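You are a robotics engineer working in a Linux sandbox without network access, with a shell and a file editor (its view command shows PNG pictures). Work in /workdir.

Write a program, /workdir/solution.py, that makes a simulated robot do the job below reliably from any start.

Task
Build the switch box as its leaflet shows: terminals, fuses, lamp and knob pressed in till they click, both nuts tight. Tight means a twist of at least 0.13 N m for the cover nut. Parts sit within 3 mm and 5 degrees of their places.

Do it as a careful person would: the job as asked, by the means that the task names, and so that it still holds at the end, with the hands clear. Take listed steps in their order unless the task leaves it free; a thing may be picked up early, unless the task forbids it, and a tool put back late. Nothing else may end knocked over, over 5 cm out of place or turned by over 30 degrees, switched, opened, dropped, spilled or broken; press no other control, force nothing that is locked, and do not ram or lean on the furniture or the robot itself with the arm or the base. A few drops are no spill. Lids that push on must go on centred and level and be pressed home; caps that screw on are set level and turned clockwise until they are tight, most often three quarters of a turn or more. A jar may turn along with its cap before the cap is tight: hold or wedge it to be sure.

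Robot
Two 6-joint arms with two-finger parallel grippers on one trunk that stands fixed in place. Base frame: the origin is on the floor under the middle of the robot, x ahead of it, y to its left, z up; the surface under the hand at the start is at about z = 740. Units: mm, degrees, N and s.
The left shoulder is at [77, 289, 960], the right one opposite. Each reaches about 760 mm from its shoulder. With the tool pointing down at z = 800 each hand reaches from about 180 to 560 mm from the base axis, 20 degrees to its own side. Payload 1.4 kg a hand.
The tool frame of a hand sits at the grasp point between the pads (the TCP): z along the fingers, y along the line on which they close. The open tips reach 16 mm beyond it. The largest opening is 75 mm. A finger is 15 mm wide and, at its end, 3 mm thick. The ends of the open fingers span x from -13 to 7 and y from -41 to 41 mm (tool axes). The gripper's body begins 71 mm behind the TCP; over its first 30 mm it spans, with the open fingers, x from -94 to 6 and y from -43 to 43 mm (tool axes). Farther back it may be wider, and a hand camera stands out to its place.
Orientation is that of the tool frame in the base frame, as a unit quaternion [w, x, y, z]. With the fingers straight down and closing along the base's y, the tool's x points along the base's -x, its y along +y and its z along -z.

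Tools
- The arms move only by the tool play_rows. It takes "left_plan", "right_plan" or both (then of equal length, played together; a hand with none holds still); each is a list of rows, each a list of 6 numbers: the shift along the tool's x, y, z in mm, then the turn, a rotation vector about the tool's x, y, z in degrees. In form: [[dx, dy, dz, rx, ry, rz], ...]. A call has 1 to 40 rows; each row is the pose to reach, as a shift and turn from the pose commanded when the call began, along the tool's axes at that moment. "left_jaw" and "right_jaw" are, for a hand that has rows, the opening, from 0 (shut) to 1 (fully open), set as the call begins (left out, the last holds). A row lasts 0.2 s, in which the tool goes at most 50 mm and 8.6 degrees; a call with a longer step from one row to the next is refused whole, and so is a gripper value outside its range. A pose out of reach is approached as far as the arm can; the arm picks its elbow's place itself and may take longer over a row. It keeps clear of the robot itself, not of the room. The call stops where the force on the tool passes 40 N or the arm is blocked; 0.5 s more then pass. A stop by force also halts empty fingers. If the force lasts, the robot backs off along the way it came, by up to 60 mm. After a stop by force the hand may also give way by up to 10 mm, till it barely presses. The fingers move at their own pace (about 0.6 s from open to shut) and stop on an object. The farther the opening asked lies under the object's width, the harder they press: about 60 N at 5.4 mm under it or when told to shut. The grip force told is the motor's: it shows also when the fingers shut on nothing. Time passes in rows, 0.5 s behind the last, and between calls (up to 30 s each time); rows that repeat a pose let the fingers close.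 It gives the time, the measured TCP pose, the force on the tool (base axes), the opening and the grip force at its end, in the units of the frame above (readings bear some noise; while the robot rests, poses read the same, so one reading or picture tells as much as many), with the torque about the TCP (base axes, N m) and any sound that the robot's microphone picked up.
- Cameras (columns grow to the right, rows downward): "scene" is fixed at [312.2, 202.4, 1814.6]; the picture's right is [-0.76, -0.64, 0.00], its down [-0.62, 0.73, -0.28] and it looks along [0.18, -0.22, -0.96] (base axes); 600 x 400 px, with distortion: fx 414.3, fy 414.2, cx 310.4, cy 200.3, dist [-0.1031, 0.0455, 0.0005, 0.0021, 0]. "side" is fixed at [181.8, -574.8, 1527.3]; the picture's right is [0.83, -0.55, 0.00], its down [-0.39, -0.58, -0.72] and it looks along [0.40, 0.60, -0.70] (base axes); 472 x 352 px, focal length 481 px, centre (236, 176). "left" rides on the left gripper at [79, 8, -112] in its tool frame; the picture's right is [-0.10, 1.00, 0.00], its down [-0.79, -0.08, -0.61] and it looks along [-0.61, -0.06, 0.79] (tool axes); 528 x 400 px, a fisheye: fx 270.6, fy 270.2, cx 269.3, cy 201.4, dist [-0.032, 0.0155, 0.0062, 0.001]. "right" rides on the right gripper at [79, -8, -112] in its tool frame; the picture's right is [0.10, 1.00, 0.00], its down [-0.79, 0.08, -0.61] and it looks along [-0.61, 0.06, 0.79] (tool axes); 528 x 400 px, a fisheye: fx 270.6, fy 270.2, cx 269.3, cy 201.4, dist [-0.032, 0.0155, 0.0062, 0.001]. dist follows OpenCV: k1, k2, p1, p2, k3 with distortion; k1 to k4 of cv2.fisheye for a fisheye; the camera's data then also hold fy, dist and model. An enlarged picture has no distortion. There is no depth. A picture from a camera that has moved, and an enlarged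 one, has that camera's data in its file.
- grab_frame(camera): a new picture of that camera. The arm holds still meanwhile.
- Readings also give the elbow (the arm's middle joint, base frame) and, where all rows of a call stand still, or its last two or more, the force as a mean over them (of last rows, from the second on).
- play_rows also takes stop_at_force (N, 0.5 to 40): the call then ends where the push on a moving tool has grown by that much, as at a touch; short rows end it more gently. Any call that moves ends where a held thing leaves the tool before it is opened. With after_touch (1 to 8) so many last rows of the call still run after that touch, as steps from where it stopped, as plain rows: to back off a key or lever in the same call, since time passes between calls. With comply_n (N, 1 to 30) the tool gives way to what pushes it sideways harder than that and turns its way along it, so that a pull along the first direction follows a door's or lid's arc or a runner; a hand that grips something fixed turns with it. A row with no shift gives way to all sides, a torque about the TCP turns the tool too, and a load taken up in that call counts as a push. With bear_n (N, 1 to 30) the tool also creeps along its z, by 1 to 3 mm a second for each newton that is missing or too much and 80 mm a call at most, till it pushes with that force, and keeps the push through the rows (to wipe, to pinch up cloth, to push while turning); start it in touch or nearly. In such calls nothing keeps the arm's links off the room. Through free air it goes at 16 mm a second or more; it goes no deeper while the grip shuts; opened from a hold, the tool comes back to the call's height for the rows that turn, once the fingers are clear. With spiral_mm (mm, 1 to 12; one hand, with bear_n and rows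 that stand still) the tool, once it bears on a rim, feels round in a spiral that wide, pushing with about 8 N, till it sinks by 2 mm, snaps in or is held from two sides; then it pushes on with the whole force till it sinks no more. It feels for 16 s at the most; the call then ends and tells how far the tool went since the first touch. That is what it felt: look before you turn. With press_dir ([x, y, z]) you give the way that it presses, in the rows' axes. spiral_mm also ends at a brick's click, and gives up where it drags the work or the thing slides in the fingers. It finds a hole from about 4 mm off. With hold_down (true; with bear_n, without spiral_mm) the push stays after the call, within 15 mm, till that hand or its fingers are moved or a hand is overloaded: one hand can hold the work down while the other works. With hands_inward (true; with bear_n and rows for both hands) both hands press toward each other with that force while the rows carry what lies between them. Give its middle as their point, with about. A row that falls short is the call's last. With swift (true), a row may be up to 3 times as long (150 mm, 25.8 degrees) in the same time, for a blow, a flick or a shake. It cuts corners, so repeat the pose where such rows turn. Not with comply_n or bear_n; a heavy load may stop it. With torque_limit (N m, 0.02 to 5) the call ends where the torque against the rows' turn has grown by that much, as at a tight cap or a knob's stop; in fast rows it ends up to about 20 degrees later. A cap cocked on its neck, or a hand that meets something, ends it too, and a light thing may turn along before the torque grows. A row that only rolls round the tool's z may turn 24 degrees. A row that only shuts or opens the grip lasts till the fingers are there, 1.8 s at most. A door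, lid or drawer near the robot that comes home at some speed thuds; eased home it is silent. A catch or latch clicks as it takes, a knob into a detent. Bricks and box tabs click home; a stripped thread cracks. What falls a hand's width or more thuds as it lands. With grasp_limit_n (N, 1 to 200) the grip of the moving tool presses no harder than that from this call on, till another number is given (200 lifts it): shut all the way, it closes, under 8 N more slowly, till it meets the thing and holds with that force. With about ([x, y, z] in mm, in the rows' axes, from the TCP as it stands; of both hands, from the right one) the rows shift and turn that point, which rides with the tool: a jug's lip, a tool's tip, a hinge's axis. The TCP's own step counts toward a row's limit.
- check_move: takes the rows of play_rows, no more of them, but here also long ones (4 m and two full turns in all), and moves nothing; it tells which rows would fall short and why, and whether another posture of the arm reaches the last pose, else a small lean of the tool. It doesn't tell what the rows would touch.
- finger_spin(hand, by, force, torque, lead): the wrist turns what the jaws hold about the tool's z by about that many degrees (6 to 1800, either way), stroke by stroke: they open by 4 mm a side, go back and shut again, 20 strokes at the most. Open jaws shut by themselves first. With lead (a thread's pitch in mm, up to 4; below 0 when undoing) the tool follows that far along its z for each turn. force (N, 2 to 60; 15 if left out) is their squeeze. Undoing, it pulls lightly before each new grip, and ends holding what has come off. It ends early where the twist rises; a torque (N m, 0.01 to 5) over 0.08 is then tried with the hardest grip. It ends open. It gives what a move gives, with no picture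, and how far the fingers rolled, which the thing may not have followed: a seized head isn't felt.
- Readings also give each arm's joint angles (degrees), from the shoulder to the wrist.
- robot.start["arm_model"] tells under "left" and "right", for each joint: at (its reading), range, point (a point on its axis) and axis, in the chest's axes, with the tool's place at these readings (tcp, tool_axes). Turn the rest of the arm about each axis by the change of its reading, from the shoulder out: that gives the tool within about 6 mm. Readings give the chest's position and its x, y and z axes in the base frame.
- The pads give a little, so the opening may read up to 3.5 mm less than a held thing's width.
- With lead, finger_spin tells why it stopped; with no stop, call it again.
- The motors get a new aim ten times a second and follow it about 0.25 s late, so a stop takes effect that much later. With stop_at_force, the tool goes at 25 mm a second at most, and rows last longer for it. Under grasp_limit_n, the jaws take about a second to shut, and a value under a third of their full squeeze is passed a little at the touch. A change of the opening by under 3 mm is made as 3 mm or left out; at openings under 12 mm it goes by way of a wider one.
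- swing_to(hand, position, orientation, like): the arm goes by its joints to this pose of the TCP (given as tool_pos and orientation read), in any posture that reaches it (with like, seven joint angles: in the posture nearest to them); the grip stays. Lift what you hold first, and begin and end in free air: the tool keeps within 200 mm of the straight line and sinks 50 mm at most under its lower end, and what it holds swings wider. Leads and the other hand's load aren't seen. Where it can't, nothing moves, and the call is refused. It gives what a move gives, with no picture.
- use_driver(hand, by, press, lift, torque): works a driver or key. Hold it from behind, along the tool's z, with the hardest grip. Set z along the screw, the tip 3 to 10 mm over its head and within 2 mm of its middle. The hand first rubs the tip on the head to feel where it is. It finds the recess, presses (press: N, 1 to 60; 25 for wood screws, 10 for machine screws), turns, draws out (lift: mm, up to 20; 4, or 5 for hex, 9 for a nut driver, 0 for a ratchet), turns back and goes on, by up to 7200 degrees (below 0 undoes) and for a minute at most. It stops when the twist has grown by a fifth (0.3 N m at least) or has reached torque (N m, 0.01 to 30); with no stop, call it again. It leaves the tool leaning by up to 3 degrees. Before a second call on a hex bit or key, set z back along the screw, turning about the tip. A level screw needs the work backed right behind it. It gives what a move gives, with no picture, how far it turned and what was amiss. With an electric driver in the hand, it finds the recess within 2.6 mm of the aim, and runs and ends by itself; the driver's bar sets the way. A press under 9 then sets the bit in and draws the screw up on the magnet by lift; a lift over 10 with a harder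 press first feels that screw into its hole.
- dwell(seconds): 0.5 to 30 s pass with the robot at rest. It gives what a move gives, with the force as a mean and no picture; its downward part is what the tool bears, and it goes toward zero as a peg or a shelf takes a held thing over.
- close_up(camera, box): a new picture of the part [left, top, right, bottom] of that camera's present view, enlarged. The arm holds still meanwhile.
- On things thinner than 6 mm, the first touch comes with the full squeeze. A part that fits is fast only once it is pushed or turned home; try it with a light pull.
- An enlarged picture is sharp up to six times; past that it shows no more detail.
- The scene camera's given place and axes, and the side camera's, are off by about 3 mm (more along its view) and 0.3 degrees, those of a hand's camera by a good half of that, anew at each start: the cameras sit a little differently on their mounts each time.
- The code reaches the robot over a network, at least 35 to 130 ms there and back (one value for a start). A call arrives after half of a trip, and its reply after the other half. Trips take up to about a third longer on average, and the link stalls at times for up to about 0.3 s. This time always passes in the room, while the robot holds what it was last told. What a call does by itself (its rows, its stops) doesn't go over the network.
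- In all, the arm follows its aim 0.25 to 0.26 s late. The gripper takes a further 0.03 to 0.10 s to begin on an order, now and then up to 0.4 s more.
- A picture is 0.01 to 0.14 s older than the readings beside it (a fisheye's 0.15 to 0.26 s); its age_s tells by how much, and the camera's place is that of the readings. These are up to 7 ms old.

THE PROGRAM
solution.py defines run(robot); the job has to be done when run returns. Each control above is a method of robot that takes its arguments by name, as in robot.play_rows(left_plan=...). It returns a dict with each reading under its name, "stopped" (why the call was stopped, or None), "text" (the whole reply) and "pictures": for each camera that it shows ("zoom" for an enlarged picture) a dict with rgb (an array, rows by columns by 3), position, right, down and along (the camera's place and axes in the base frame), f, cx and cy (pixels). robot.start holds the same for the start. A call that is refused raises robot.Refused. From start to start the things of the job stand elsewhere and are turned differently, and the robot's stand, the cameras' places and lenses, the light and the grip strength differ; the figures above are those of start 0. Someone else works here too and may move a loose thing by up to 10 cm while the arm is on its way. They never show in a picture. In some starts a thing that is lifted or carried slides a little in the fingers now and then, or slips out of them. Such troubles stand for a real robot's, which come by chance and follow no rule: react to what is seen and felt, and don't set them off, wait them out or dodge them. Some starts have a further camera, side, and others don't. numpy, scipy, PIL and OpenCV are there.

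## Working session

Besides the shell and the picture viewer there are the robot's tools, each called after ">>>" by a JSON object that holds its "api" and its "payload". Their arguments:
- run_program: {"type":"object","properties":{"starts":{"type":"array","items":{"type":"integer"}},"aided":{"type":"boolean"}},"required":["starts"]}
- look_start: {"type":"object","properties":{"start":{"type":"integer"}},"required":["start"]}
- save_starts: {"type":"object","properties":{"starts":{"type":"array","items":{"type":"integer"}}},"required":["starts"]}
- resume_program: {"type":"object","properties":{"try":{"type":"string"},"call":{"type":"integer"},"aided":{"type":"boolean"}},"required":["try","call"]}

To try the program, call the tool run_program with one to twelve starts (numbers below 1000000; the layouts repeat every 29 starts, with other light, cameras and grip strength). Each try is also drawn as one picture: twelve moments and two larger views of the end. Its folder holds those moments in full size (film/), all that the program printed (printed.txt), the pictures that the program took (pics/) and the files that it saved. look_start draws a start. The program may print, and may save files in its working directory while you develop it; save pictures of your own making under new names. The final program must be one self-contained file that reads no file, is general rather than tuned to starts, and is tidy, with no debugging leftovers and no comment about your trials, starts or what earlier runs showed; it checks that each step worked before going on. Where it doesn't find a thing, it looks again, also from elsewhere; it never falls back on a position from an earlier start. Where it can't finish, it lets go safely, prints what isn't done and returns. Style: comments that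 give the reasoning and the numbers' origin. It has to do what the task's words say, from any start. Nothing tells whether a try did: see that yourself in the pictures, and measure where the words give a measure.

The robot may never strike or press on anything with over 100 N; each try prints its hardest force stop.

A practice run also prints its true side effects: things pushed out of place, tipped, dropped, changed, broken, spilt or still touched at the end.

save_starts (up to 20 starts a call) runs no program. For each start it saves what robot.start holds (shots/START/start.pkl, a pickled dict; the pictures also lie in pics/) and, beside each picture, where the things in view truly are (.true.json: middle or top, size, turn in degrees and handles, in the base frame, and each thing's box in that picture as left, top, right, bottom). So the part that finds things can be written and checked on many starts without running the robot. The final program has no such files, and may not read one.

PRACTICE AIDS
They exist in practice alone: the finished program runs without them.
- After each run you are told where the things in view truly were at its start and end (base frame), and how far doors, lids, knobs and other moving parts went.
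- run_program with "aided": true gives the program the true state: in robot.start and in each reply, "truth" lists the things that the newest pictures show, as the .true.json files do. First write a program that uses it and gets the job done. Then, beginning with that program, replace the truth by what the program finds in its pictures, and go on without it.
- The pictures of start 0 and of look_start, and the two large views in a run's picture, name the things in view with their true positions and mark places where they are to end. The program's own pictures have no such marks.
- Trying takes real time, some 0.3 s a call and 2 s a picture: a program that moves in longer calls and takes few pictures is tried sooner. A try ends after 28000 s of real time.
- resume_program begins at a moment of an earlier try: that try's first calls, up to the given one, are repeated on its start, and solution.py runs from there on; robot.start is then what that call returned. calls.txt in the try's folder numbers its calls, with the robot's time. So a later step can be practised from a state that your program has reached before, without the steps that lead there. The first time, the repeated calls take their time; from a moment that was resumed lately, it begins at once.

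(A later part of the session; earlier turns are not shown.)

```bash
cd /workdir && cat lib/things.py
```

```text
from arm import *

# ----------------------------------------------------------------------------------------------------
# The parts and the bench
# ----------------------------------------------------------------------------------------------------

UPRIGHT, ON_SIDE, ON_END, UPSIDE_DOWN, ON_COLLAR = (turn(v) for v in (0 * X, 90 * X, 90 * Y, 180 * X, 53 * X))
BOARD_TOP = 752.0       # the table's height, as the task gives it, and the board's thickness


class Kind:
    """A kind of part: its shape, the ways it lies, those it may be laid down in, and how it can be gripped.

    A grip is the line on which the fingers close, the point between them and the part's width there. The first
    `seating` grips leave the fingers room at the part's seat."""

    def __init__(self, name, shape, lies, rests, grips, seating, likeness, weight=0.0):
        self.name, self.shape, self.weight = name, shape, weight
        self.lies, self.rests = ([shift(-Z * apply(T, shape.corners)[:, 2].min()) @ T for T in ways]
                                 for ways in (lies, rests))
        self.twins = np.array([turn(Z * 360 * k / likeness) for k in range(likeness)])     # turns that don't show
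        self.round = likeness > 2
        self.radius = norm(shape.corners).max()
        self.foot, self.crown = shape.low[2] * Z, np.r_[grips[0][1][:2], shape.high[2]]
        grasps = []
        for (k, (line, point, width)), lean, depth in itertools.product(enumerate(grips), range(0, 360, 5), (1.5, 4, 7, 10)):
            for closing in (line, -line) if line[2] or likeness == 1 else (line,):
                along = rot(line * lean) @ (X if line[2] else -Z)
                G = frame(np.c_[np.cross(closing, along), closing, along], point + (depth - TIP) * along)
                if shape.distance(apply(G, SKIN + SKIN_OPENING * width)).min() > 0:
                    grasps.append((G, width, depth, k < seating))
        self.grasps, self.widths, self.depths, self.seats_by = (np.array(v) for v in zip(*grasps))

    def up(self, T):
        """The direction of the part at T that would be straight up in the lie that it is nearest to."""
        ups = np.vstack([(T @ self.twins)[:, :3, :3] @ lie[2, :3] for lie in (UPRIGHT, *self.lies)])
        return ups[ups[:, 2].argmax()]

    def nearest_twin(self, T, like):
        """The pose that looks the same as T and is turned least from `like`."""
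        if self.round:
            side = inv(T) @ like
            return T @ turn(Z * np.degrees(np.arctan2(side[1, 0] - side[0, 1], side[0, 0] + side[1, 1])))
        return min(T @ self.twins, key=lambda twin: norm(rvec(inv(like) @ twin)))


EVERY_WAY = (ON_SIDE, UPRIGHT, UPSIDE_DOWN, ON_END)
TERMINAL = Kind('terminal', terminal_shape(), EVERY_WAY, (UPRIGHT, ON_SIDE),
                [(X, 3 * Z, 40), (X, 8 * Z, 40), (Y, 4 * Z, 14), (Z, 3 * Z, 22)], 2, 2)
FUSE = Kind('fuse', fuse_shape(), (ON_SIDE, UPSIDE_DOWN, ON_END), (ON_SIDE, ON_END),
            [(X, 5 * Z, 42), (Y, 6 * Z, 18), (Z, 5 * Z, 18)], 2, 2)
GROMMET = Kind('grommet', grommet_shape(), (UPRIGHT, ON_SIDE, UPSIDE_DOWN, ON_END), (UPRIGHT, ON_SIDE),
               [(Y, 4 * Z, 13), (X, 0 * Z, 28), (Z, 0 * Z, 25)], 1, 2)
NUT = Kind('nut', nut_shape(), (UPRIGHT, UPSIDE_DOWN, ON_SIDE, ON_COLLAR), (UPRIGHT, UPSIDE_DOWN, ON_SIDE),
           [(X, 2.5 * Z, 21.4)], 1, 24)
KNOB = Kind('knob', knob_shape(), (UPRIGHT, UPSIDE_DOWN, ON_SIDE), (UPRIGHT, UPSIDE_DOWN, ON_SIDE),
            [(X, 0 * Z, 27.4)], 1, 24)
LAMP = Kind('lamp', lamp_shape(), (UPRIGHT, ON_SIDE), (UPRIGHT,), [(X, 10 * Z, 17.5)], 1, 24)
COVER = Kind('cover', cover_shape(), (UPRIGHT,), (), [(Y, np.array([10, 0, 15.0]), 60)], 1, 1, 2.1)


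class Part:
    """A part and its pose (None while that is unknown).

    It is `seated` once it has entered its seat, `fast` once it has clicked or is tight, and `done` once it is seen home."""

    def __init__(self, name, kind, tone, T=None):
        self.name, self.kind, self.tone, self.T = name, kind, tone, T
        self.seated = self.fast = self.done = False
        self.misses = self.shoves = 0       # how often the fingers have missed it since they last moved it, and shoved it


class Seat:
    """Where a part belongs, in the box's frame, and how it gets there.

    It is lined up `gap` mm over its first touch, which is `entry` mm over the seat, to `within` (see Arm.settle);
    if it has play only one way, it is `tight` across that. It then slides freely down to `loose` mm over the seat,
    and is made fast by a 'click', by its 'thread' or by a light 'push'."""

    def __init__(self, p, fastening, entry, loose, tight=None, within=(0.6, 2.5, 1.2, 1.2), gap=4.0):
        self.T, self.fastening, self.entry, self.loose = shift(p), fastening, entry, loose
        self.tight, self.within, self.gap = tight, within, gap


class Bench:
    """Where everything is. The box stands loose on the board, and is in `doubt` by some mm after a touch."""

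    def __init__(self, parts, board=None, box=None):
        self.parts, self.board, self.box, self.doubt = parts, board, box, 0.3
        self.ghosts = []        # kinds and places of parts that were not there when a hand came for them
        self.cover = next(part for part in parts if part.kind is COVER)

    def at(self, x, y, z):
        return self.board @ shift((x, y, z))

    def landmark(self):
        """The shape that tells best where the box is, and its pose."""
        return (COVER.shape, self.cover.T) if self.cover.seated else (BOX, self.box)

    def move_box(self, old, new):
        """Moves the box, with all that is in it, on the level as a landmark has moved."""
        change = shift((new - old)[:3, 3] * [1, 1, 0]) @ turn(Z * rvec(new @ inv(old))[2], old[:3, 3])
        self.box, self.doubt = change @ self.box, 0.3
        for part in self.parts:
            if part.seated:
                part.T = change @ part.T

    def vacant(self, spot):
        return all(norm(spot - part.T[:3, 3]) > 9 for part in self.parts if part.T is not None)

    def solids(self, but=None):
        """The things that must not be touched and those that had better not be, as shapes with their poses."""
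        fixed, loose = [(BOX, self.box), (FIXTURES, self.board)], [(SURROUNDINGS, self.board)]
        for part in self.parts:
            if part is not but and part.T is not None:
                (fixed if part.seated or part.kind is COVER else loose).append((part.kind.shape, part.T))
        return fixed, loose

    def floor(self, points, but=None):
        """The height of the fixed things under each point."""
        fixed = [(GROUND, self.board)] + self.solids(but)[0]
        return np.max([shape.top(apply(inv(T), points)) + T[2, 3] for shape, T in fixed], axis=0)

    def clearance(self, points, but=None, doubt=0.0):
        """How far points, each in `doubt` by so many mm, keep from the ground, fixed things and loose ones."""
        doubt = doubt + np.zeros(len(points))
        gaps = []
        for group in ([(GROUND, self.board)], *self.solids(but)):
            gap = 25.0
            for shape, T in group:
                local = (points - T[:3, 3]) @ T[:3, :3]
                near = ((local > shape.low - gap) & (local < shape.high + gap)).all(axis=1)
                if near.any():
                    gap = min(gap, (shape.distance(local[near]) - doubt[near]).min())
            gaps.append(gap)
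        return gaps

    def gripper_clearance(self, T, openings, but=None):
        """The same for the gripper at T. A degree's error in its lean puts its far ends in doubt."""
        points = np.vstack([apply(T, SKIN + SKIN_OPENING * opening) for opening in openings])
        low = points[:, 2] < self.box[2, 3] + 110
        return self.clearance(points[low], but, np.tile(0.017 * norm(SKIN - TIP * Z), len(openings))[low])

    def free_spots(self, part, count=12):
        """Places on the board with room to lay a part down, well apart; roomy ones near the robot come first."""
        ring = np.array([(0, 0, 10), *[rot(Z * a) @ (r, 0, 10) for a in range(0, 360, 30) for r in (12, 25)]])
        grid = np.array(list(itertools.product(range(-130, 120, 20), range(-290, 291, 20), [0])))
        points = apply(self.board, (grid[:, None] + ring).reshape(-1, 3))
        room = np.full(len(points), 40.0)
        for shape, T in sum(self.solids(part), []):
            local = apply(inv(T), points)
            near = ((local > shape.low - 40) & (local < shape.high + 40)).all(axis=1)
            room[near] = np.minimum(room[near], shape.distance(local[near]))
        room = room.reshape(len(grid), -1).min(axis=1)
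        worth, spots = np.where(room > 10, 100 + room - 0.15 * grid[:, 0], 0), []
        while len(spots) < count and worth.max() > 0:
            spots.append(grid[worth.argmax()])
            worth[norm(grid - spots[-1]) < 65] = 0
        return [self.at(*spot) for spot in spots]

    def stands(self, kind):
        """The poses in which the board's fixtures hold this kind of part."""
        if kind is FUSE:
            return [self.at(x, y, NEST_TOP + 4) for x, y in NESTS]
        return [self.at(*LAMP_RING, 16)] if kind is LAMP else []

    def free_nests(self, part):
        nests = self.stands(FUSE) if part.kind is FUSE else []
        return [T for T in nests if self.clearance(apply(T, FUSE.shape.skin), part)[2] > 5]


# ----------------------------------------------------------------------------------------------------
# Planning: which hand takes a part how, and where it is laid down to be taken anew
# ----------------------------------------------------------------------------------------------------

LIFT = 55.0             # takes a part's foot from the box's floor over its rim
PICK_ROOM, RELEASE_ROOM = (14.0, 7.0), (14.0, 9.0, 5.0)     # how much wider than a part the fingers come, and leave
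SHOVE_OPENING = 12.0    # no part passes between the fingers
TIP_EDGE = np.array([FINGER_FRONT, 0, TIP])     # where shut fingers that lean outward touch first
LAST_RESORT = 20.0      # a cost above that of any other chain of moves


class Move:
    """A part is taken at `start` and put at `end`.

    The tool is at `grasp` in the part's frame, and its fingers come `room` mm wider than the part."""

    def __init__(self, arm, part, index, start, end, room, last):
        self.arm, self.part, self.index, self.start, self.end = arm, part, index, start, end
        self.grasp, self.width, self.room, self.last = part.kind.grasps[index], part.kind.widths[index], room, last
        self.nested = part.kind is FUSE and end[2, 2] > 0.9 and not last


def shortfall(value, enough, least):
    """A cost that grows from 0 where a value is `enough` to 1 at its `least`, and bars anything below."""
    return np.where(value < least, np.inf, np.clip((enough - value) / (enough - least), 0, 1) ** 2)


class Place:
    """A place where a part may lie: the `poses` that look alike there, and the `costs` of holding it in them."""

    def __init__(self, poses, costs, rooms, toll):
        self.poses, self.costs, self.rooms, self.toll = poses, costs, rooms, toll
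        self.checked = np.zeros(costs.shape[2], bool)       # the grasps whose collisions are in the costs


class Planner:
    """Finds the cheapest chain of moves that takes a part to its seat.

    A move costs 1, and more with little room for the joints or the gripper. Reach is worked out for every
    place and grasp at once; collisions, which take longer, only for the places that a best chain uses."""

    def __init__(self, bench, arms, part):
        self.bench, self.arms, self.part, self.kind, self.lows = bench, arms, part, part.kind, {}

    def place(self, T, floor, rooms, toll=np.inf, rise=0.0):
        """A place with its costs by arm, pose and grasp, as if nothing but a level floor were in the way."""
        kind, poses = self.kind, T @ self.kind.twins
        tools = poses[:, None] @ kind.grasps
        key = (poses[:, 2] - [0, 0, 0, floor]).round(2).tobytes()
        if key not in self.lows:
            up = tools[..., 2, :3]
            self.lows[key] = (up @ SKIN_HULL.T).min(axis=-1) + tools[..., 2, 3] - floor - np.abs(up[..., 1]) * kind.widths / 2
        open_to = (self.lows[key] > 0) & (tools[..., 2, 2] < -0.35)
        costs = np.full((len(self.arms), *open_to.shape), np.inf, np.float32)
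        for cost, arm in zip(costs, self.arms):
            room = arm.room(shift(Z * rise) @ tools[open_to])
            cost[open_to] = 0.8 * shortfall(room, 9, 1.5) + 0.1 * (1 + tools[open_to][:, 2, 2])
        return Place(poses, costs, rooms, toll)

    def crowd_cost(self, place, pose, g):
        """The cost of the gripper's nearness to other things, with the best of the place's openings."""
        T, width, options = place.poses[pose] @ self.kind.grasps[g], self.kind.widths[g], []
        for k, room in enumerate(place.rooms):
            opening = min(width + room, FULL_OPENING)
            ground, fixed, loose = self.bench.gripper_clearance(T, [opening, width], self.part)
            # To graze a fixed thing is worse than three moves more, and to jostle a loose one is the last resort.
            options.append((0.3 * shortfall(ground, 3, 0.3) + 3 * shortfall(fixed, 5, -3) + 3 * (fixed < 0.3)
                            + 15 * shortfall(loose, 4, -15) + LAST_RESORT * (loose < -2) + 0.3 * k, room))
            if options[0][0] < 0.3:
                break
        return min(options)

    def add_crowding(self, place, wanted):
        """Adds the collisions' costs for each wanted grasp's most promising poses, and bars its others."""
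        costs = place.costs
        for g in np.flatnonzero(wanted & ~place.checked & np.isfinite(costs).any(axis=(0, 1))):
            best = np.full(len(self.arms), np.inf)
            for rank, pose in enumerate(np.argsort(costs[:, :, g].min(axis=0))):
                if rank < 30 and (costs[:, pose, g] < best - 0.03).any():
                    costs[:, pose, g] += self.crowd_cost(place, pose, g)[0]
                    best = np.minimum(best, costs[:, pose, g])
                else:
                    costs[:, pose, g] = np.inf
        place.checked |= wanted

    def stops(self):
        """The poses in which the part can be laid down on the way, each with a toll for how shaky it is."""
        yaws = [turn(Z * a) for a in range(0, 360, 30)]
        stops = [(T, 0.2) for T in self.bench.free_nests(self.part)]
        for spot, rest in itertools.product(self.bench.free_spots(self.part), self.kind.rests):
            level = abs(rest[2, 2]) > 0.9
            stops += [(spot @ yaw @ rest, 0.1 if rest[2, 3] < 15 else 0.6)
                      for yaw in (yaws if not level else yaws[:1] if self.kind.round else yaws[:6])]
        return stops

    def goal(self, seat):
        """The seat as a place. Upright fingers press best, and a nut needs long strokes."""
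        kind, T = self.kind, self.bench.box @ seat.T
        place = self.place(T, self.bench.box[2, 3], RELEASE_ROOM[-1:], rise=seat.entry)
        place.costs += np.where(kind.seats_by, 0.5 * (1 + kind.grasps[:, 2, 2]), np.inf)
        for cost, arm in zip(place.costs, self.arms) if seat.fastening == 'thread' else ():
            start, span = strokes(arm, T, kind.grasps)
            middles = shift(Z * seat.entry) @ T @ np.array([turn(Z * yaw) for yaw in start - span / 2]) @ kind.grasps
            cost += shortfall(span, 200, 60) + shortfall(arm.room(middles), 9, 1.5)
        return place

    def plan(self, seat, avoid):
        """The cost and the chain of moves to the seat, if any. Holds (arm, grasp) to `avoid` are those that have failed."""
        kind, top = self.kind, self.bench.box[2, 3]
        fees = np.tile(1 + 0.25 * shortfall(kind.depths, 9, 0), (len(self.arms), 1))
        for arm, g in avoid:
            fees[self.arms.index(arm)] += 0.6 * self.like(g) * (kind.widths == kind.widths[g])
        places = [self.place(self.part.T, top - BOARD, PICK_ROOM), self.goal(seat)]
        cost, chain = self.search(places, fees.ravel())
        if cost > 2.3:          # two moves cost at least that
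            places += [self.place(T, top, PICK_ROOM[:1], toll) for T, toll in self.stops()]
            cost, chain = self.search(places, fees.ravel())
        return cost, [self.move(places[a], hold, places[b], b == 1) for a, hold, b in chain]

    def like(self, g):
        """Which grasps come from about the same side as this one."""
        return norm(self.kind.grasps[:, :3, 2] - self.kind.grasps[g, :3, 2]) < 0.2

    def search(self, places, fees):
        """The cheapest chain whose collisions have all been looked into, and its cost."""
        table = np.array([place.costs.min(axis=1).ravel() for place in places])
        while True:
            cost, chain = self.cheapest(table, fees, np.array([place.toll for place in places]))
            used = [(p, hold % len(self.kind.grasps)) for a, hold, b in chain for p in (a, b)]
            if all(places[p].checked[g] for p, g in used):
                return cost, chain
            for p, g in used:
                if not places[p].checked[g]:
                    self.add_crowding(places[p], self.like(g))
                    table[p] = places[p].costs.min(axis=1).ravel()

    @staticmethod
    def cheapest(table, fees, tolls):
        """Links (place, hold, place) from place 0 to place 1, given each place's cost for each hold."""
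        holds, stages, best = table[0] + fees, [], (np.inf, [])
        for length in range(1, 6):
            ends = holds + table[1]
            if ends.min() < best[0]:
                chain, hold, place = [], ends.argmin(), 1
                for came_from, brought_by in reversed(stages):
                    chain.insert(0, (came_from[hold], hold, place))
                    place = came_from[hold]
                    hold = brought_by[place]
                best = ends.min(), [(0, hold, place)] + chain
            if best[0] < length + 1.1:
                break
            laid = table + holds.astype(np.float32)
            taken = table + (laid.min(axis=1) + tolls).astype(np.float32)[:, None]
            stages.append((taken.argmin(axis=0), laid.argmin(axis=1)))
            holds = taken.min(axis=0) + fees
        return best

    def move(self, source, hold, goal, last):
        side, g = divmod(hold, len(self.kind.grasps))
        start, end = (place.costs[side, :, g].argmin() for place in (source, goal))
        room = self.crowd_cost(source, start, g)[1]
        move = Move(self.arms[side], self.part, g, source.poses[start], goal.poses[end], room, last)
        move.costs = (source.costs[side, :, g].min(), goal.costs[side, :, g].min())
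        return move


def best_shove(bench, arms, part):
    """How to shove a part that is hard to get at into the open and toward the robot.

    Returns the arm and the tool's first and last pose, or None."""
    shape, middle = part.kind.shape, part.T[:3, 3]
    skin, fingers = apply(part.T, shape.skin), SKIN + SKIN_OPENING * SHOVE_OPENING
    least = np.minimum(bench.clearance(skin, part), 4) - 1.5
    bases, ways = np.array([BASE[arm.hand] for arm in arms]), []
    for way in (rot(Z * a) @ X for a in range(0, 360, 15)):
        for length in range(10, 91, 10):
            gaps = bench.clearance(skin + way * length, part)
            # The part has to slide on as it lies, and not tumble off the board.
            if (gaps < least).any() or gaps[0] > least[0] + 3:
                break
            nearer = norm(middle - bases).min() - norm(middle + way * length - bases).min()
            ways += [(min(nearer, 55) + min(gaps[1:]) + 0.1 * length, length, way)] if length >= 30 else []
    for _, length, way in sorted(ways, key=lambda option: -option[0])[:30]:
        options = []
        for arm, lean, yaw in itertools.product(arms, (15, 30, 38, 45), range(-90, 91, 30)):
            R = pointing((0, 0, 0), heading(middle - BASE[arm.hand]), lean) @ turn(Z * yaw)
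            low = apply(R, fingers)[:, 2].min()
            T = shift(np.r_[middle[:2], max(skin[:, 2].min() + 4, middle[2] - 4) - low] - apply(R, TIP * Z) * [1, 1, 0]) @ R
            for back in range(16, 61, 4) if arm.room(T) > 1.5 else ():
                start, end = shift(-way * back) @ T, shift(way * (length - back + 8)) @ T
                if shape.distance(apply(inv(part.T) @ start, fingers)).min() > 5:
                    gaps = np.min([bench.gripper_clearance(between(start, end, share), [SHOVE_OPENING], part)
                                   for share in np.linspace(0, 1, 5)], axis=0)
                    # Fingers that go abreast keep the part from turning aside.
                    options.append((shortfall(min(arm.room(start), arm.room(end)), 9, 1.5) + shortfall(min(gaps), 5, 0.5)
                                    + abs(R[:3, 1] @ way), arm, start, end))
                    break
        best = min(options, key=lambda option: option[0], default=[np.inf])
        if best[0] < np.inf:
            return best[1:]
    return None


def best_push(bench, arms, part):
    """The arm, and the pose of its tool, in which the shut fingers press on a seated part with the least give."""
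    crown, options = apply(part.T, part.kind.crown), []
    for arm, lean, yaw in itertools.product(arms, range(5, 56, 5), range(-60, 61, 20)):
        R = pointing((0, 0, 0), heading(crown - BASE[arm.hand]) + yaw, lean)
        T = shift(crown - apply(R, TIP_EDGE)) @ R
        if arm.room(T) > 1.5:
            q = arm.joints(T)
            give = norm(jacobian(arm.hand, q, TIP_EDGE)[:3] @ arm.loading(-Z, TIP_EDGE, q=q))      # 4 to 8 mm for each N
            crowding = 3 * shortfall(min(bench.gripper_clearance(T, [0], part)), 6, -1)
            options.append((give / 3 + shortfall(arm.room(T), 9, 1.5) + crowding, arm, T))
    best = min(options, key=lambda option: option[0], default=[np.inf])
    return best[1:] if best[0] < np.inf else None


def strokes(arm, seat, grasps):
    """For each grasp of a nut on its stud, the longest clockwise stroke that the arm can follow: start, degrees."""
    yaws = np.arange(180, -180, -6)
    T = (seat @ np.array([turn(Z * yaw) for yaw in yaws]))[:, None] @ grasps
    follows = arm.room(T) > 4
    run, longest, last = np.zeros((3, len(grasps)))
    for k in range(2 * len(yaws)):
        run = (run + 1) * follows[k % len(yaws)]
        last, longest = np.where(run > longest, k, last), np.maximum(run, longest)
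    return 180 - 6 * (last - longest + 1), 6 * (longest - 1)
```

```bash
cd /workdir && cat lib/arm.py
```

```text
from vision import *

# ----------------------------------------------------------------------------------------------------
# An arm: moving its soft, sticky joints, and knowing where its tool truly is
# ----------------------------------------------------------------------------------------------------

# These were measured on the arms. A sliding joint trails its aim by LEAD (rows: going down, going up),
# and by LAG seconds of its speed; a joint at rest starts only when the aim leads by KICK more, and it
# comes to rest within about SCATTER of where it should.
LEAD = np.array([[-0.33, -1.45, -0.85, -0.75, -0.68, -0.55], [0.3, 1.15, 0.6, 0.7, 0.65, 0.55]])
KICK = np.array([0.03, 0.35, 0.25, 0.15, 0.2, 0.15])
SCATTER = np.array([0.09, 0.2, 0.25, 0.18, 0.1, 0.1])
LAG = np.array([0, 0, 0, 0.13, 0.13, 0.1])
STIFFNESS = np.array([80, 78, 76, 10, 10, 10.0])        # N m a radian
FLEX = 0.13                                             # mm that the tool seems to sink for each N it pushes
BACKLASH = 0.17                                         # play between a motor and its link, to each side
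ROW_TIME, ROW_SHIFT, ROW_TURN, MOST_ROWS = 0.2, 48.0, 8.3, 40
FULL_OPENING = 75.0

# How the true tool differs from the readings: each unknown's usual value and its deviation, as measured on the arms.
UNKNOWNS = {'offset': ([0] * 6, [3.0] * 6),             # of the joints' zeros
            'sag': ([0, 0.04, 0.06, 0.33, 0.88, 0], [0.01, 0.05, 0.06, 0.15, 0.25, 0.01]),      # for each N m of weight
            'slack': ([-0.2, -0.1, -0.04, -0.04, -0.1, -0.07], [0.08, 0.06, 0.06, 0.06, 0.1, 0.1]),
            'stand': ([0, 0, 0, 0, -1, 0], [20, 20, 20, 0.3, 0.5, 0.15]),       # against the box as first seen
            'local': ([0] * 6, [0.5, 0.5, 0.5, 0.1, 0.1, 0.1]),                 # what is left; it fades as the arm moves
            'mount': ([0] * 6, [1.8, 1.8, 3, 0.25, 0.2, 0.2])}                  # of the camera on the gripper
OFFSET, SAG, SLACK, STAND, LOCAL, MOUNT = (slice(6 * i, 6 * i + 6) for i in range(6))
USUAL, DEVIATION = np.hstack([np.array(pair, float) for pair in UNKNOWNS.values()])


class Blocked(Exception):
    """The robot stopped a move by itself."""


def read_pose(reply, hand):
    w, x, y, z = reply[hand + '_orientation']
    return frame(Rotation.from_quat([x, y, z, w]).as_matrix(), reply[hand + '_tool_pos'])


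class Arm:
    def __init__(self, robot, hand):
        self.robot, self.hand = robot, hand
        self.lens = robot.start['pictures'][hand]
        self.mount = inv(read_pose(robot.start, hand)) @ camera_frame(self.lens)
        self.lead = LEAD.copy()
        self.x, self.P = USUAL.copy(), np.diag(DEVIATION ** 2)
        self.q, self.slack, self.sounds, self.load = None, np.zeros(6), [], (0, None)
        self.take(robot.start)
        self.aim, self.aim_known = self.q.copy(), False
        # The errors add up so that, in the first posture, the fingertips are within some 5 mm of where they are read.
        H = self.slopes(lambda x: self.tool(x=x)[:3, 3])
        gain = self.P @ H.T @ np.linalg.inv(H @ self.P @ H.T + 5 ** 2 * np.eye(3))
        self.x, self.P = self.x + gain @ (fk(hand, self.q) - self.tool())[:3, 3], self.P - gain @ H @ self.P

    # Readings

    def take(self, reply):
        """Takes in a reply's readings. The joints are read to 0.1 degrees; the tool's place is finer."""
        j, m = reply[self.hand + '_joint angles'], SIDE[self.hand]
        q = np.array([-m * j[0], j[1], j[3], j[4], m * (j[5] - 90), m * j[6]])
        J = jacobian(self.hand, q)[:3]
        q = q + J.T @ np.linalg.solve(J @ J.T + 9 * np.eye(3), reply[self.hand + '_tool_pos'] - fk(self.hand, q)[:3, 3])
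        if self.q is not None:
            self.slack = np.clip(self.slack + (q - self.q) / BACKLASH, -1, 1)
            kept = np.exp(-norm(jacobian(self.hand, q) @ (q - self.q) * [1, 1, 1, 4, 4, 4]) / 250)
            self.x[LOCAL] *= kept
            self.P[LOCAL] *= kept
            self.P[:, LOCAL] *= kept
            self.P[LOCAL, LOCAL] += np.diag((1 - kept ** 2) * DEVIATION[LOCAL] ** 2)
        self.q, self.reply = q, reply
        self.opening, self.squeeze = reply[self.hand + '_gripper_width'], reply[self.hand + '_gripper_force']
        self.force, self.torque = np.array(reply[self.hand + '_force']), np.array(reply[self.hand + '_wrist_torque'])
        self.sounds += [line for line in reply['text'].splitlines() if line.startswith('heard')]

    def errors(self, q, x):
        return x[OFFSET] + x[SAG] * weight_torques(self.hand, q) + x[SLACK] * self.slack

    def tool(self, q=None, x=None):
        """The true pose of the tool at the joint readings q."""
        q, x = self.q if q is None else q, self.x if x is None else x
        return self.stand(x) @ fk(self.hand, q + self.errors(q, x)) @ twist(x[LOCAL])

    def stand(self, x):
        return shift(x[STAND][:3]) @ turn(x[STAND][3:], BASE[self.hand])

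    def camera(self, q=None, x=None):
        return self.tool(q, x) @ self.mount @ twist((self.x if x is None else x)[MOUNT])

    def joints(self, T):
        """The joint readings at which the tool truly is at T. For an array of poses the sag is taken as now."""
        q = ik(self.hand, inv(self.stand(self.x)) @ T @ inv(twist(self.x[LOCAL])))
        return q - self.errors(q - self.errors(q, self.x) if q.ndim == 1 else self.q, self.x)

    def slopes(self, function):
        """How a function of the unknowns changes with each of them."""
        here = function(self.x)
        return np.array([(function(self.x + 0.01 * e) - here) / 0.01 for e in np.eye(len(self.x))]).T

    def room(self, T):
        """The joints' room at the tool poses T. The elbow may truly be straighter than it reads."""
        return np.min([joint_room(self.joints(T)), joint_room(ik(self.hand, T) * [0, 0, 1, 0, 0, 0]), trunk_room(T)], axis=0)

    def lifted(self, T, height):
        """The pose so high over T, leaning outward by as much as it takes to keep the joints' room."""
        axis = unit(np.cross(T[:3, 3] - BASE[self.hand], Z))
        poses = shift(Z * height) @ np.array([turn(axis * lean, T[:3, 3]) for lean in np.linspace(0, height / 8, 8)]) @ T
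        return poses[np.minimum(self.room(poses), min(self.room(T), 8)).argmax()]

    # Seeing

    def look(self, points, margin=0):
        """An enlarged picture that shows these points, and spans at least `margin` pixels to each side."""
        box = zoom_box(self.lens, apply(inv(self.camera()), points), margin)
        picture = self.robot.close_up(camera=self.hand, box=box)['pictures']['zoom']
        return View(picture, self.camera(), [(gripper_shape(round(self.opening)), self.tool(), 1.5)])

    def learn(self, view, shape, T, on_hand=False, play=0.15):
        """Corrects the arm's errors by a shape whose pose is known, in the room or on the hand (a Kalman step).

        The shape may have so many mm of `play` on the level. Returns the pose that it is seen in, if it is."""
        def seen(x):
            return inv(self.mount @ twist(x[MOUNT]) if on_hand else self.camera(x=x)) @ T
        back, before = inv(seen(self.x)), self.x.copy()
        H = self.slopes(lambda x: untwist(back @ seen(x)))
        spread = H @ self.P @ H.T + np.diag([play, play, 0.15, 0.06, 0.06, 0.4 * play]) ** 2
        prior = view.T @ seen(self.x)
        doubt = 2.5 * np.sqrt(np.diag(spread))
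        reach, swivel = norm(doubt[:3]) * view.f / norm(seen(self.x)[:3, 3]), int(doubt[3:].max() / 2)
        starts = search(view, shape, prior, min(reach, 130), 2 * np.arange(-swivel, swivel + 1), 4) if reach > 12 else [prior]
        fit = max((Fit([view], shape, start, spread, prior=prior) for start in starts), key=lambda f: f.found)
        trace('learn', self.hand, len(starts), fit.count, fit.found, fit.strain, fit.change, view=view, items=[(shape, fit.T)])
        if fit.found < 0.45 or fit.count < 40 or fit.strain > 60:
            return None
        gain = self.P @ H.T @ np.linalg.inv(spread)
        for _ in range(3):
            self.x = before + gain @ (fit.change - untwist(back @ seen(self.x)) + H @ (self.x - before))
        self.P -= gain @ (spread - fit.spread) @ gain.T
        return self.camera() @ inv(view.T) @ fit.T

    # Moving

    def play(self, aims, opening=None, **options):
        """Plays a list of joint aims as rows, splitting steps that are too long for a row."""
        poses = [fk(self.hand, self.aim)]
        for a, b in zip([self.aim, *aims], aims):
            step = untwist(inv(poses[-1]) @ fk(self.hand, b))
            n = int(1.05 * max(norm(step[:3]) / ROW_SHIFT, norm(step[3:]) / ROW_TURN) / (3 if 'swift' in options else 1)) + 1
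            poses += [fk(self.hand, a + (b - a) * (i + 1) / n) for i in range(n)]
        if opening is not None:
            options[self.hand + '_jaw'] = float(np.clip(opening / FULL_OPENING, 0, 1))
        self.aim = np.array(aims[-1])
        while len(poses) > 1:
            # A call's rows turn by less than half a turn, so that their rotation vectors run on smoothly.
            rows = (untwist(inv(poses[0]) @ T) for T in poses[1:1 + MOST_ROWS])
            rows = [row.tolist() for row in itertools.takewhile(lambda row: norm(row[3:]) < 155, rows)]
            poses = poses[len(rows):]
            self.take(self.robot.play_rows(**{self.hand + '_plan': rows}, **options))
            trace('    play', self.hand[0], len(rows), self.q, self.aim - self.q, self.force, self.opening, self.reply['stopped'] or '')
            if self.reply['stopped']:
                self.aim, self.aim_known = self.q.copy(), False
                raise Blocked(self.reply['stopped'])

    def swing(self, q):
        """A move by the robot's own planner, after which the aim is known exactly."""
        T = fk(self.hand, q)
        x, y, z, w = Rotation.from_matrix(T[:3, :3]).as_quat()
        self.take(self.robot.swing_to(hand=self.hand, position=T[:3, 3].tolist(), orientation=[w, x, y, z]))
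        self.aim, self.aim_known = np.array(q), not self.reply['stopped']

    def bearing(self, q):
        """How far the joints' aims have to lead to bear the load in the hand."""
        weight, middle = self.load
        return self.loading(Z * weight, middle, q=q) if weight else np.zeros(6)

    def leading(self, path):
        """The aims that take the joints along a path (a point a row), with friction, lag and load allowed for."""
        lead = np.clip(self.aim - self.q - self.bearing(self.q), *self.lead)
        aims, last, sense = [], self.q, np.zeros(6)
        for q in path:
            moves = np.abs(q - last) > 0.08
            now = np.where(moves, np.sign(q - last), sense)
            lead = np.where(moves, np.where(q > last, *self.lead[::-1]), lead)
            aims.append(np.where(moves, q, last) + lead + moves * (q - last) * LAG / ROW_TIME
                        + (now != sense) * now * KICK / 2 + self.bearing(q))
            last, sense = np.where(moves, q, last), now
        return aims

    def follow(self, path, opening=None, rests=3, **options):
        """Goes along a path of joint readings. Three rows of rest let the arm stand still in the next picture."""
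        before, path = self.q, list(path) + [path[-1]] * rests
        self.play(self.leading(path), opening, **options)
        # A joint that has slid some way shows its friction.
        lead, slid = self.aim - self.q - self.bearing(self.q), self.q - before
        for k, sense in enumerate((-1, 1)):
            shows = (sense * slid > 2) & (np.abs(lead - self.lead[k]) < 0.6) & (rests == 3)
            self.lead[k] += 0.12 * shows * (lead - self.lead[k])
        trace('  lead', np.where(np.abs(slid) > 2, lead, np.nan), self.load[0])

    def line(self, T, speed=40.0):
        """The path that takes the tool straight to T, at `speed` mm a second and slower toward its end."""
        here = self.tool()
        step = untwist(inv(here) @ T)
        n = int(max(norm(step[:3]), 5 * norm(step[3:])) / speed / ROW_TIME * 1.3) + 1
        return [self.joints(between(here, T, np.sin(np.pi / 2 * (i + 1) / n))) for i in range(n)]

    def go(self, T, speed=40.0, opening=None, rests=3):
        self.follow(self.line(T, speed), opening, rests)

    def miss(self, T, point=(0, 0, 0)):
        """What is missing till the tool is at T: the shift of a point of it and the turn, in the base's axes."""
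        here = self.tool()
        return np.r_[apply(T, point) - apply(here, point), rvec(T @ inv(here))]

    def settle(self, T, point=(0, 0, 0), within=(0.7, 2.0, 1.2, 1.2), tries=5):
        """Trims the tool's pose till a point of it is `within` T: sideways, in height, in lean and in turn.

        A joint lands only roughly where it is sent, so each trim moves just those joints that gain by it.
        The sideways miss is taken as it will be once the shoulder has made up for the miss in height.
        Returns the miss that is left, in multiples of `within`."""
        for attempt in range(tries + 1):
            J = jacobian(self.hand, self.q, point)
            measure = np.eye(6)
            measure[:2, 2] = -J[:2, 1] / J[2, 1]
            measure /= np.array(within)[[0, 0, 1, 2, 2, 3], None]
            miss = measure @ self.miss(T, point)
            trace('  settle', attempt, miss)
            worst = max(norm(miss[:2]), abs(miss[2]), norm(miss[3:5]), abs(miss[5]))
            if worst < 1 + 0.08 * attempt or attempt == tries:
                return worst
            best = (np.inf, None)
            for used in np.array(list(itertools.product((0, 1), repeat=6))[1:]):
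                A = measure @ J * used
                step = np.linalg.solve(A.T @ A + 0.15 * np.eye(6), A.T @ miss)
                left = norm(miss - A @ step) ** 2 + ((A * SCATTER) ** 2).sum()
                best = min(best, (left, step), key=lambda option: option[0])
            step = best[1]
            aim = self.slack_aim() + step + np.sign(step) * self.friction()
            self.play([aim + np.sign(step) * KICK, aim, aim])

    def slack_aim(self):
        """The aim at which no joint strains against its friction, so that none creeps."""
        return self.q + self.lead.mean(axis=0) + self.bearing(self.q)

    def friction(self):
        return np.ptp(self.lead, axis=0) / 2

    def raised(self, T, point, height):
        """The pose from which the shoulder alone lowers a point of the tool by `height` to where it is at T."""
        q = self.joints(T)
        return self.tool(q + np.eye(6)[1] * height / jacobian(self.hand, q, point)[2, 1])

    def lowering(self, height, point):
        """Aims that lower a point of the tool by the shoulder alone: the other joints stick, and add no error."""
        step = -height / jacobian(self.hand, self.q, point)[2, 1]
        return [self.slack_aim() + np.eye(6)[1] * (self.friction() + share * step) for share in (0.5, 0.8, 1, 1, 1)]

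    def loading(self, force, point=(0, 0, 0), torque=(0, 0, 0), q=None):
        """How far the joints' aims have to lead for the tool to push with `force` at a point and to twist."""
        J = jacobian(self.hand, self.q if q is None else q, point)
        return np.degrees((np.degrees(J[:3]).T @ force / 1000 + J[3:].T @ torque) / STIFFNESS)

    def pressing(self, T, point, force):
        """The aim at which the tool, being at T, pushes down through one of its points with `force`."""
        return self.slack_aim() + self.joints(T) - self.q + self.loading(-Z * force, point) + np.eye(6)[1] * self.friction()

    def ramp(self, aim, rows):
        self.play([*np.linspace(self.aim, aim, rows + 1)[1:], aim])

    def pulse(self, force, point):
        """Pushes down by `force` harder for half a second. Kept up, so long a lead of the aim counts as a blocked arm."""
        self.play([self.aim + self.loading(-Z * force, point)] * 3 + [self.aim] * 2)

    def jaws(self, opening, **options):
        self.play([self.aim], opening, **options)
```

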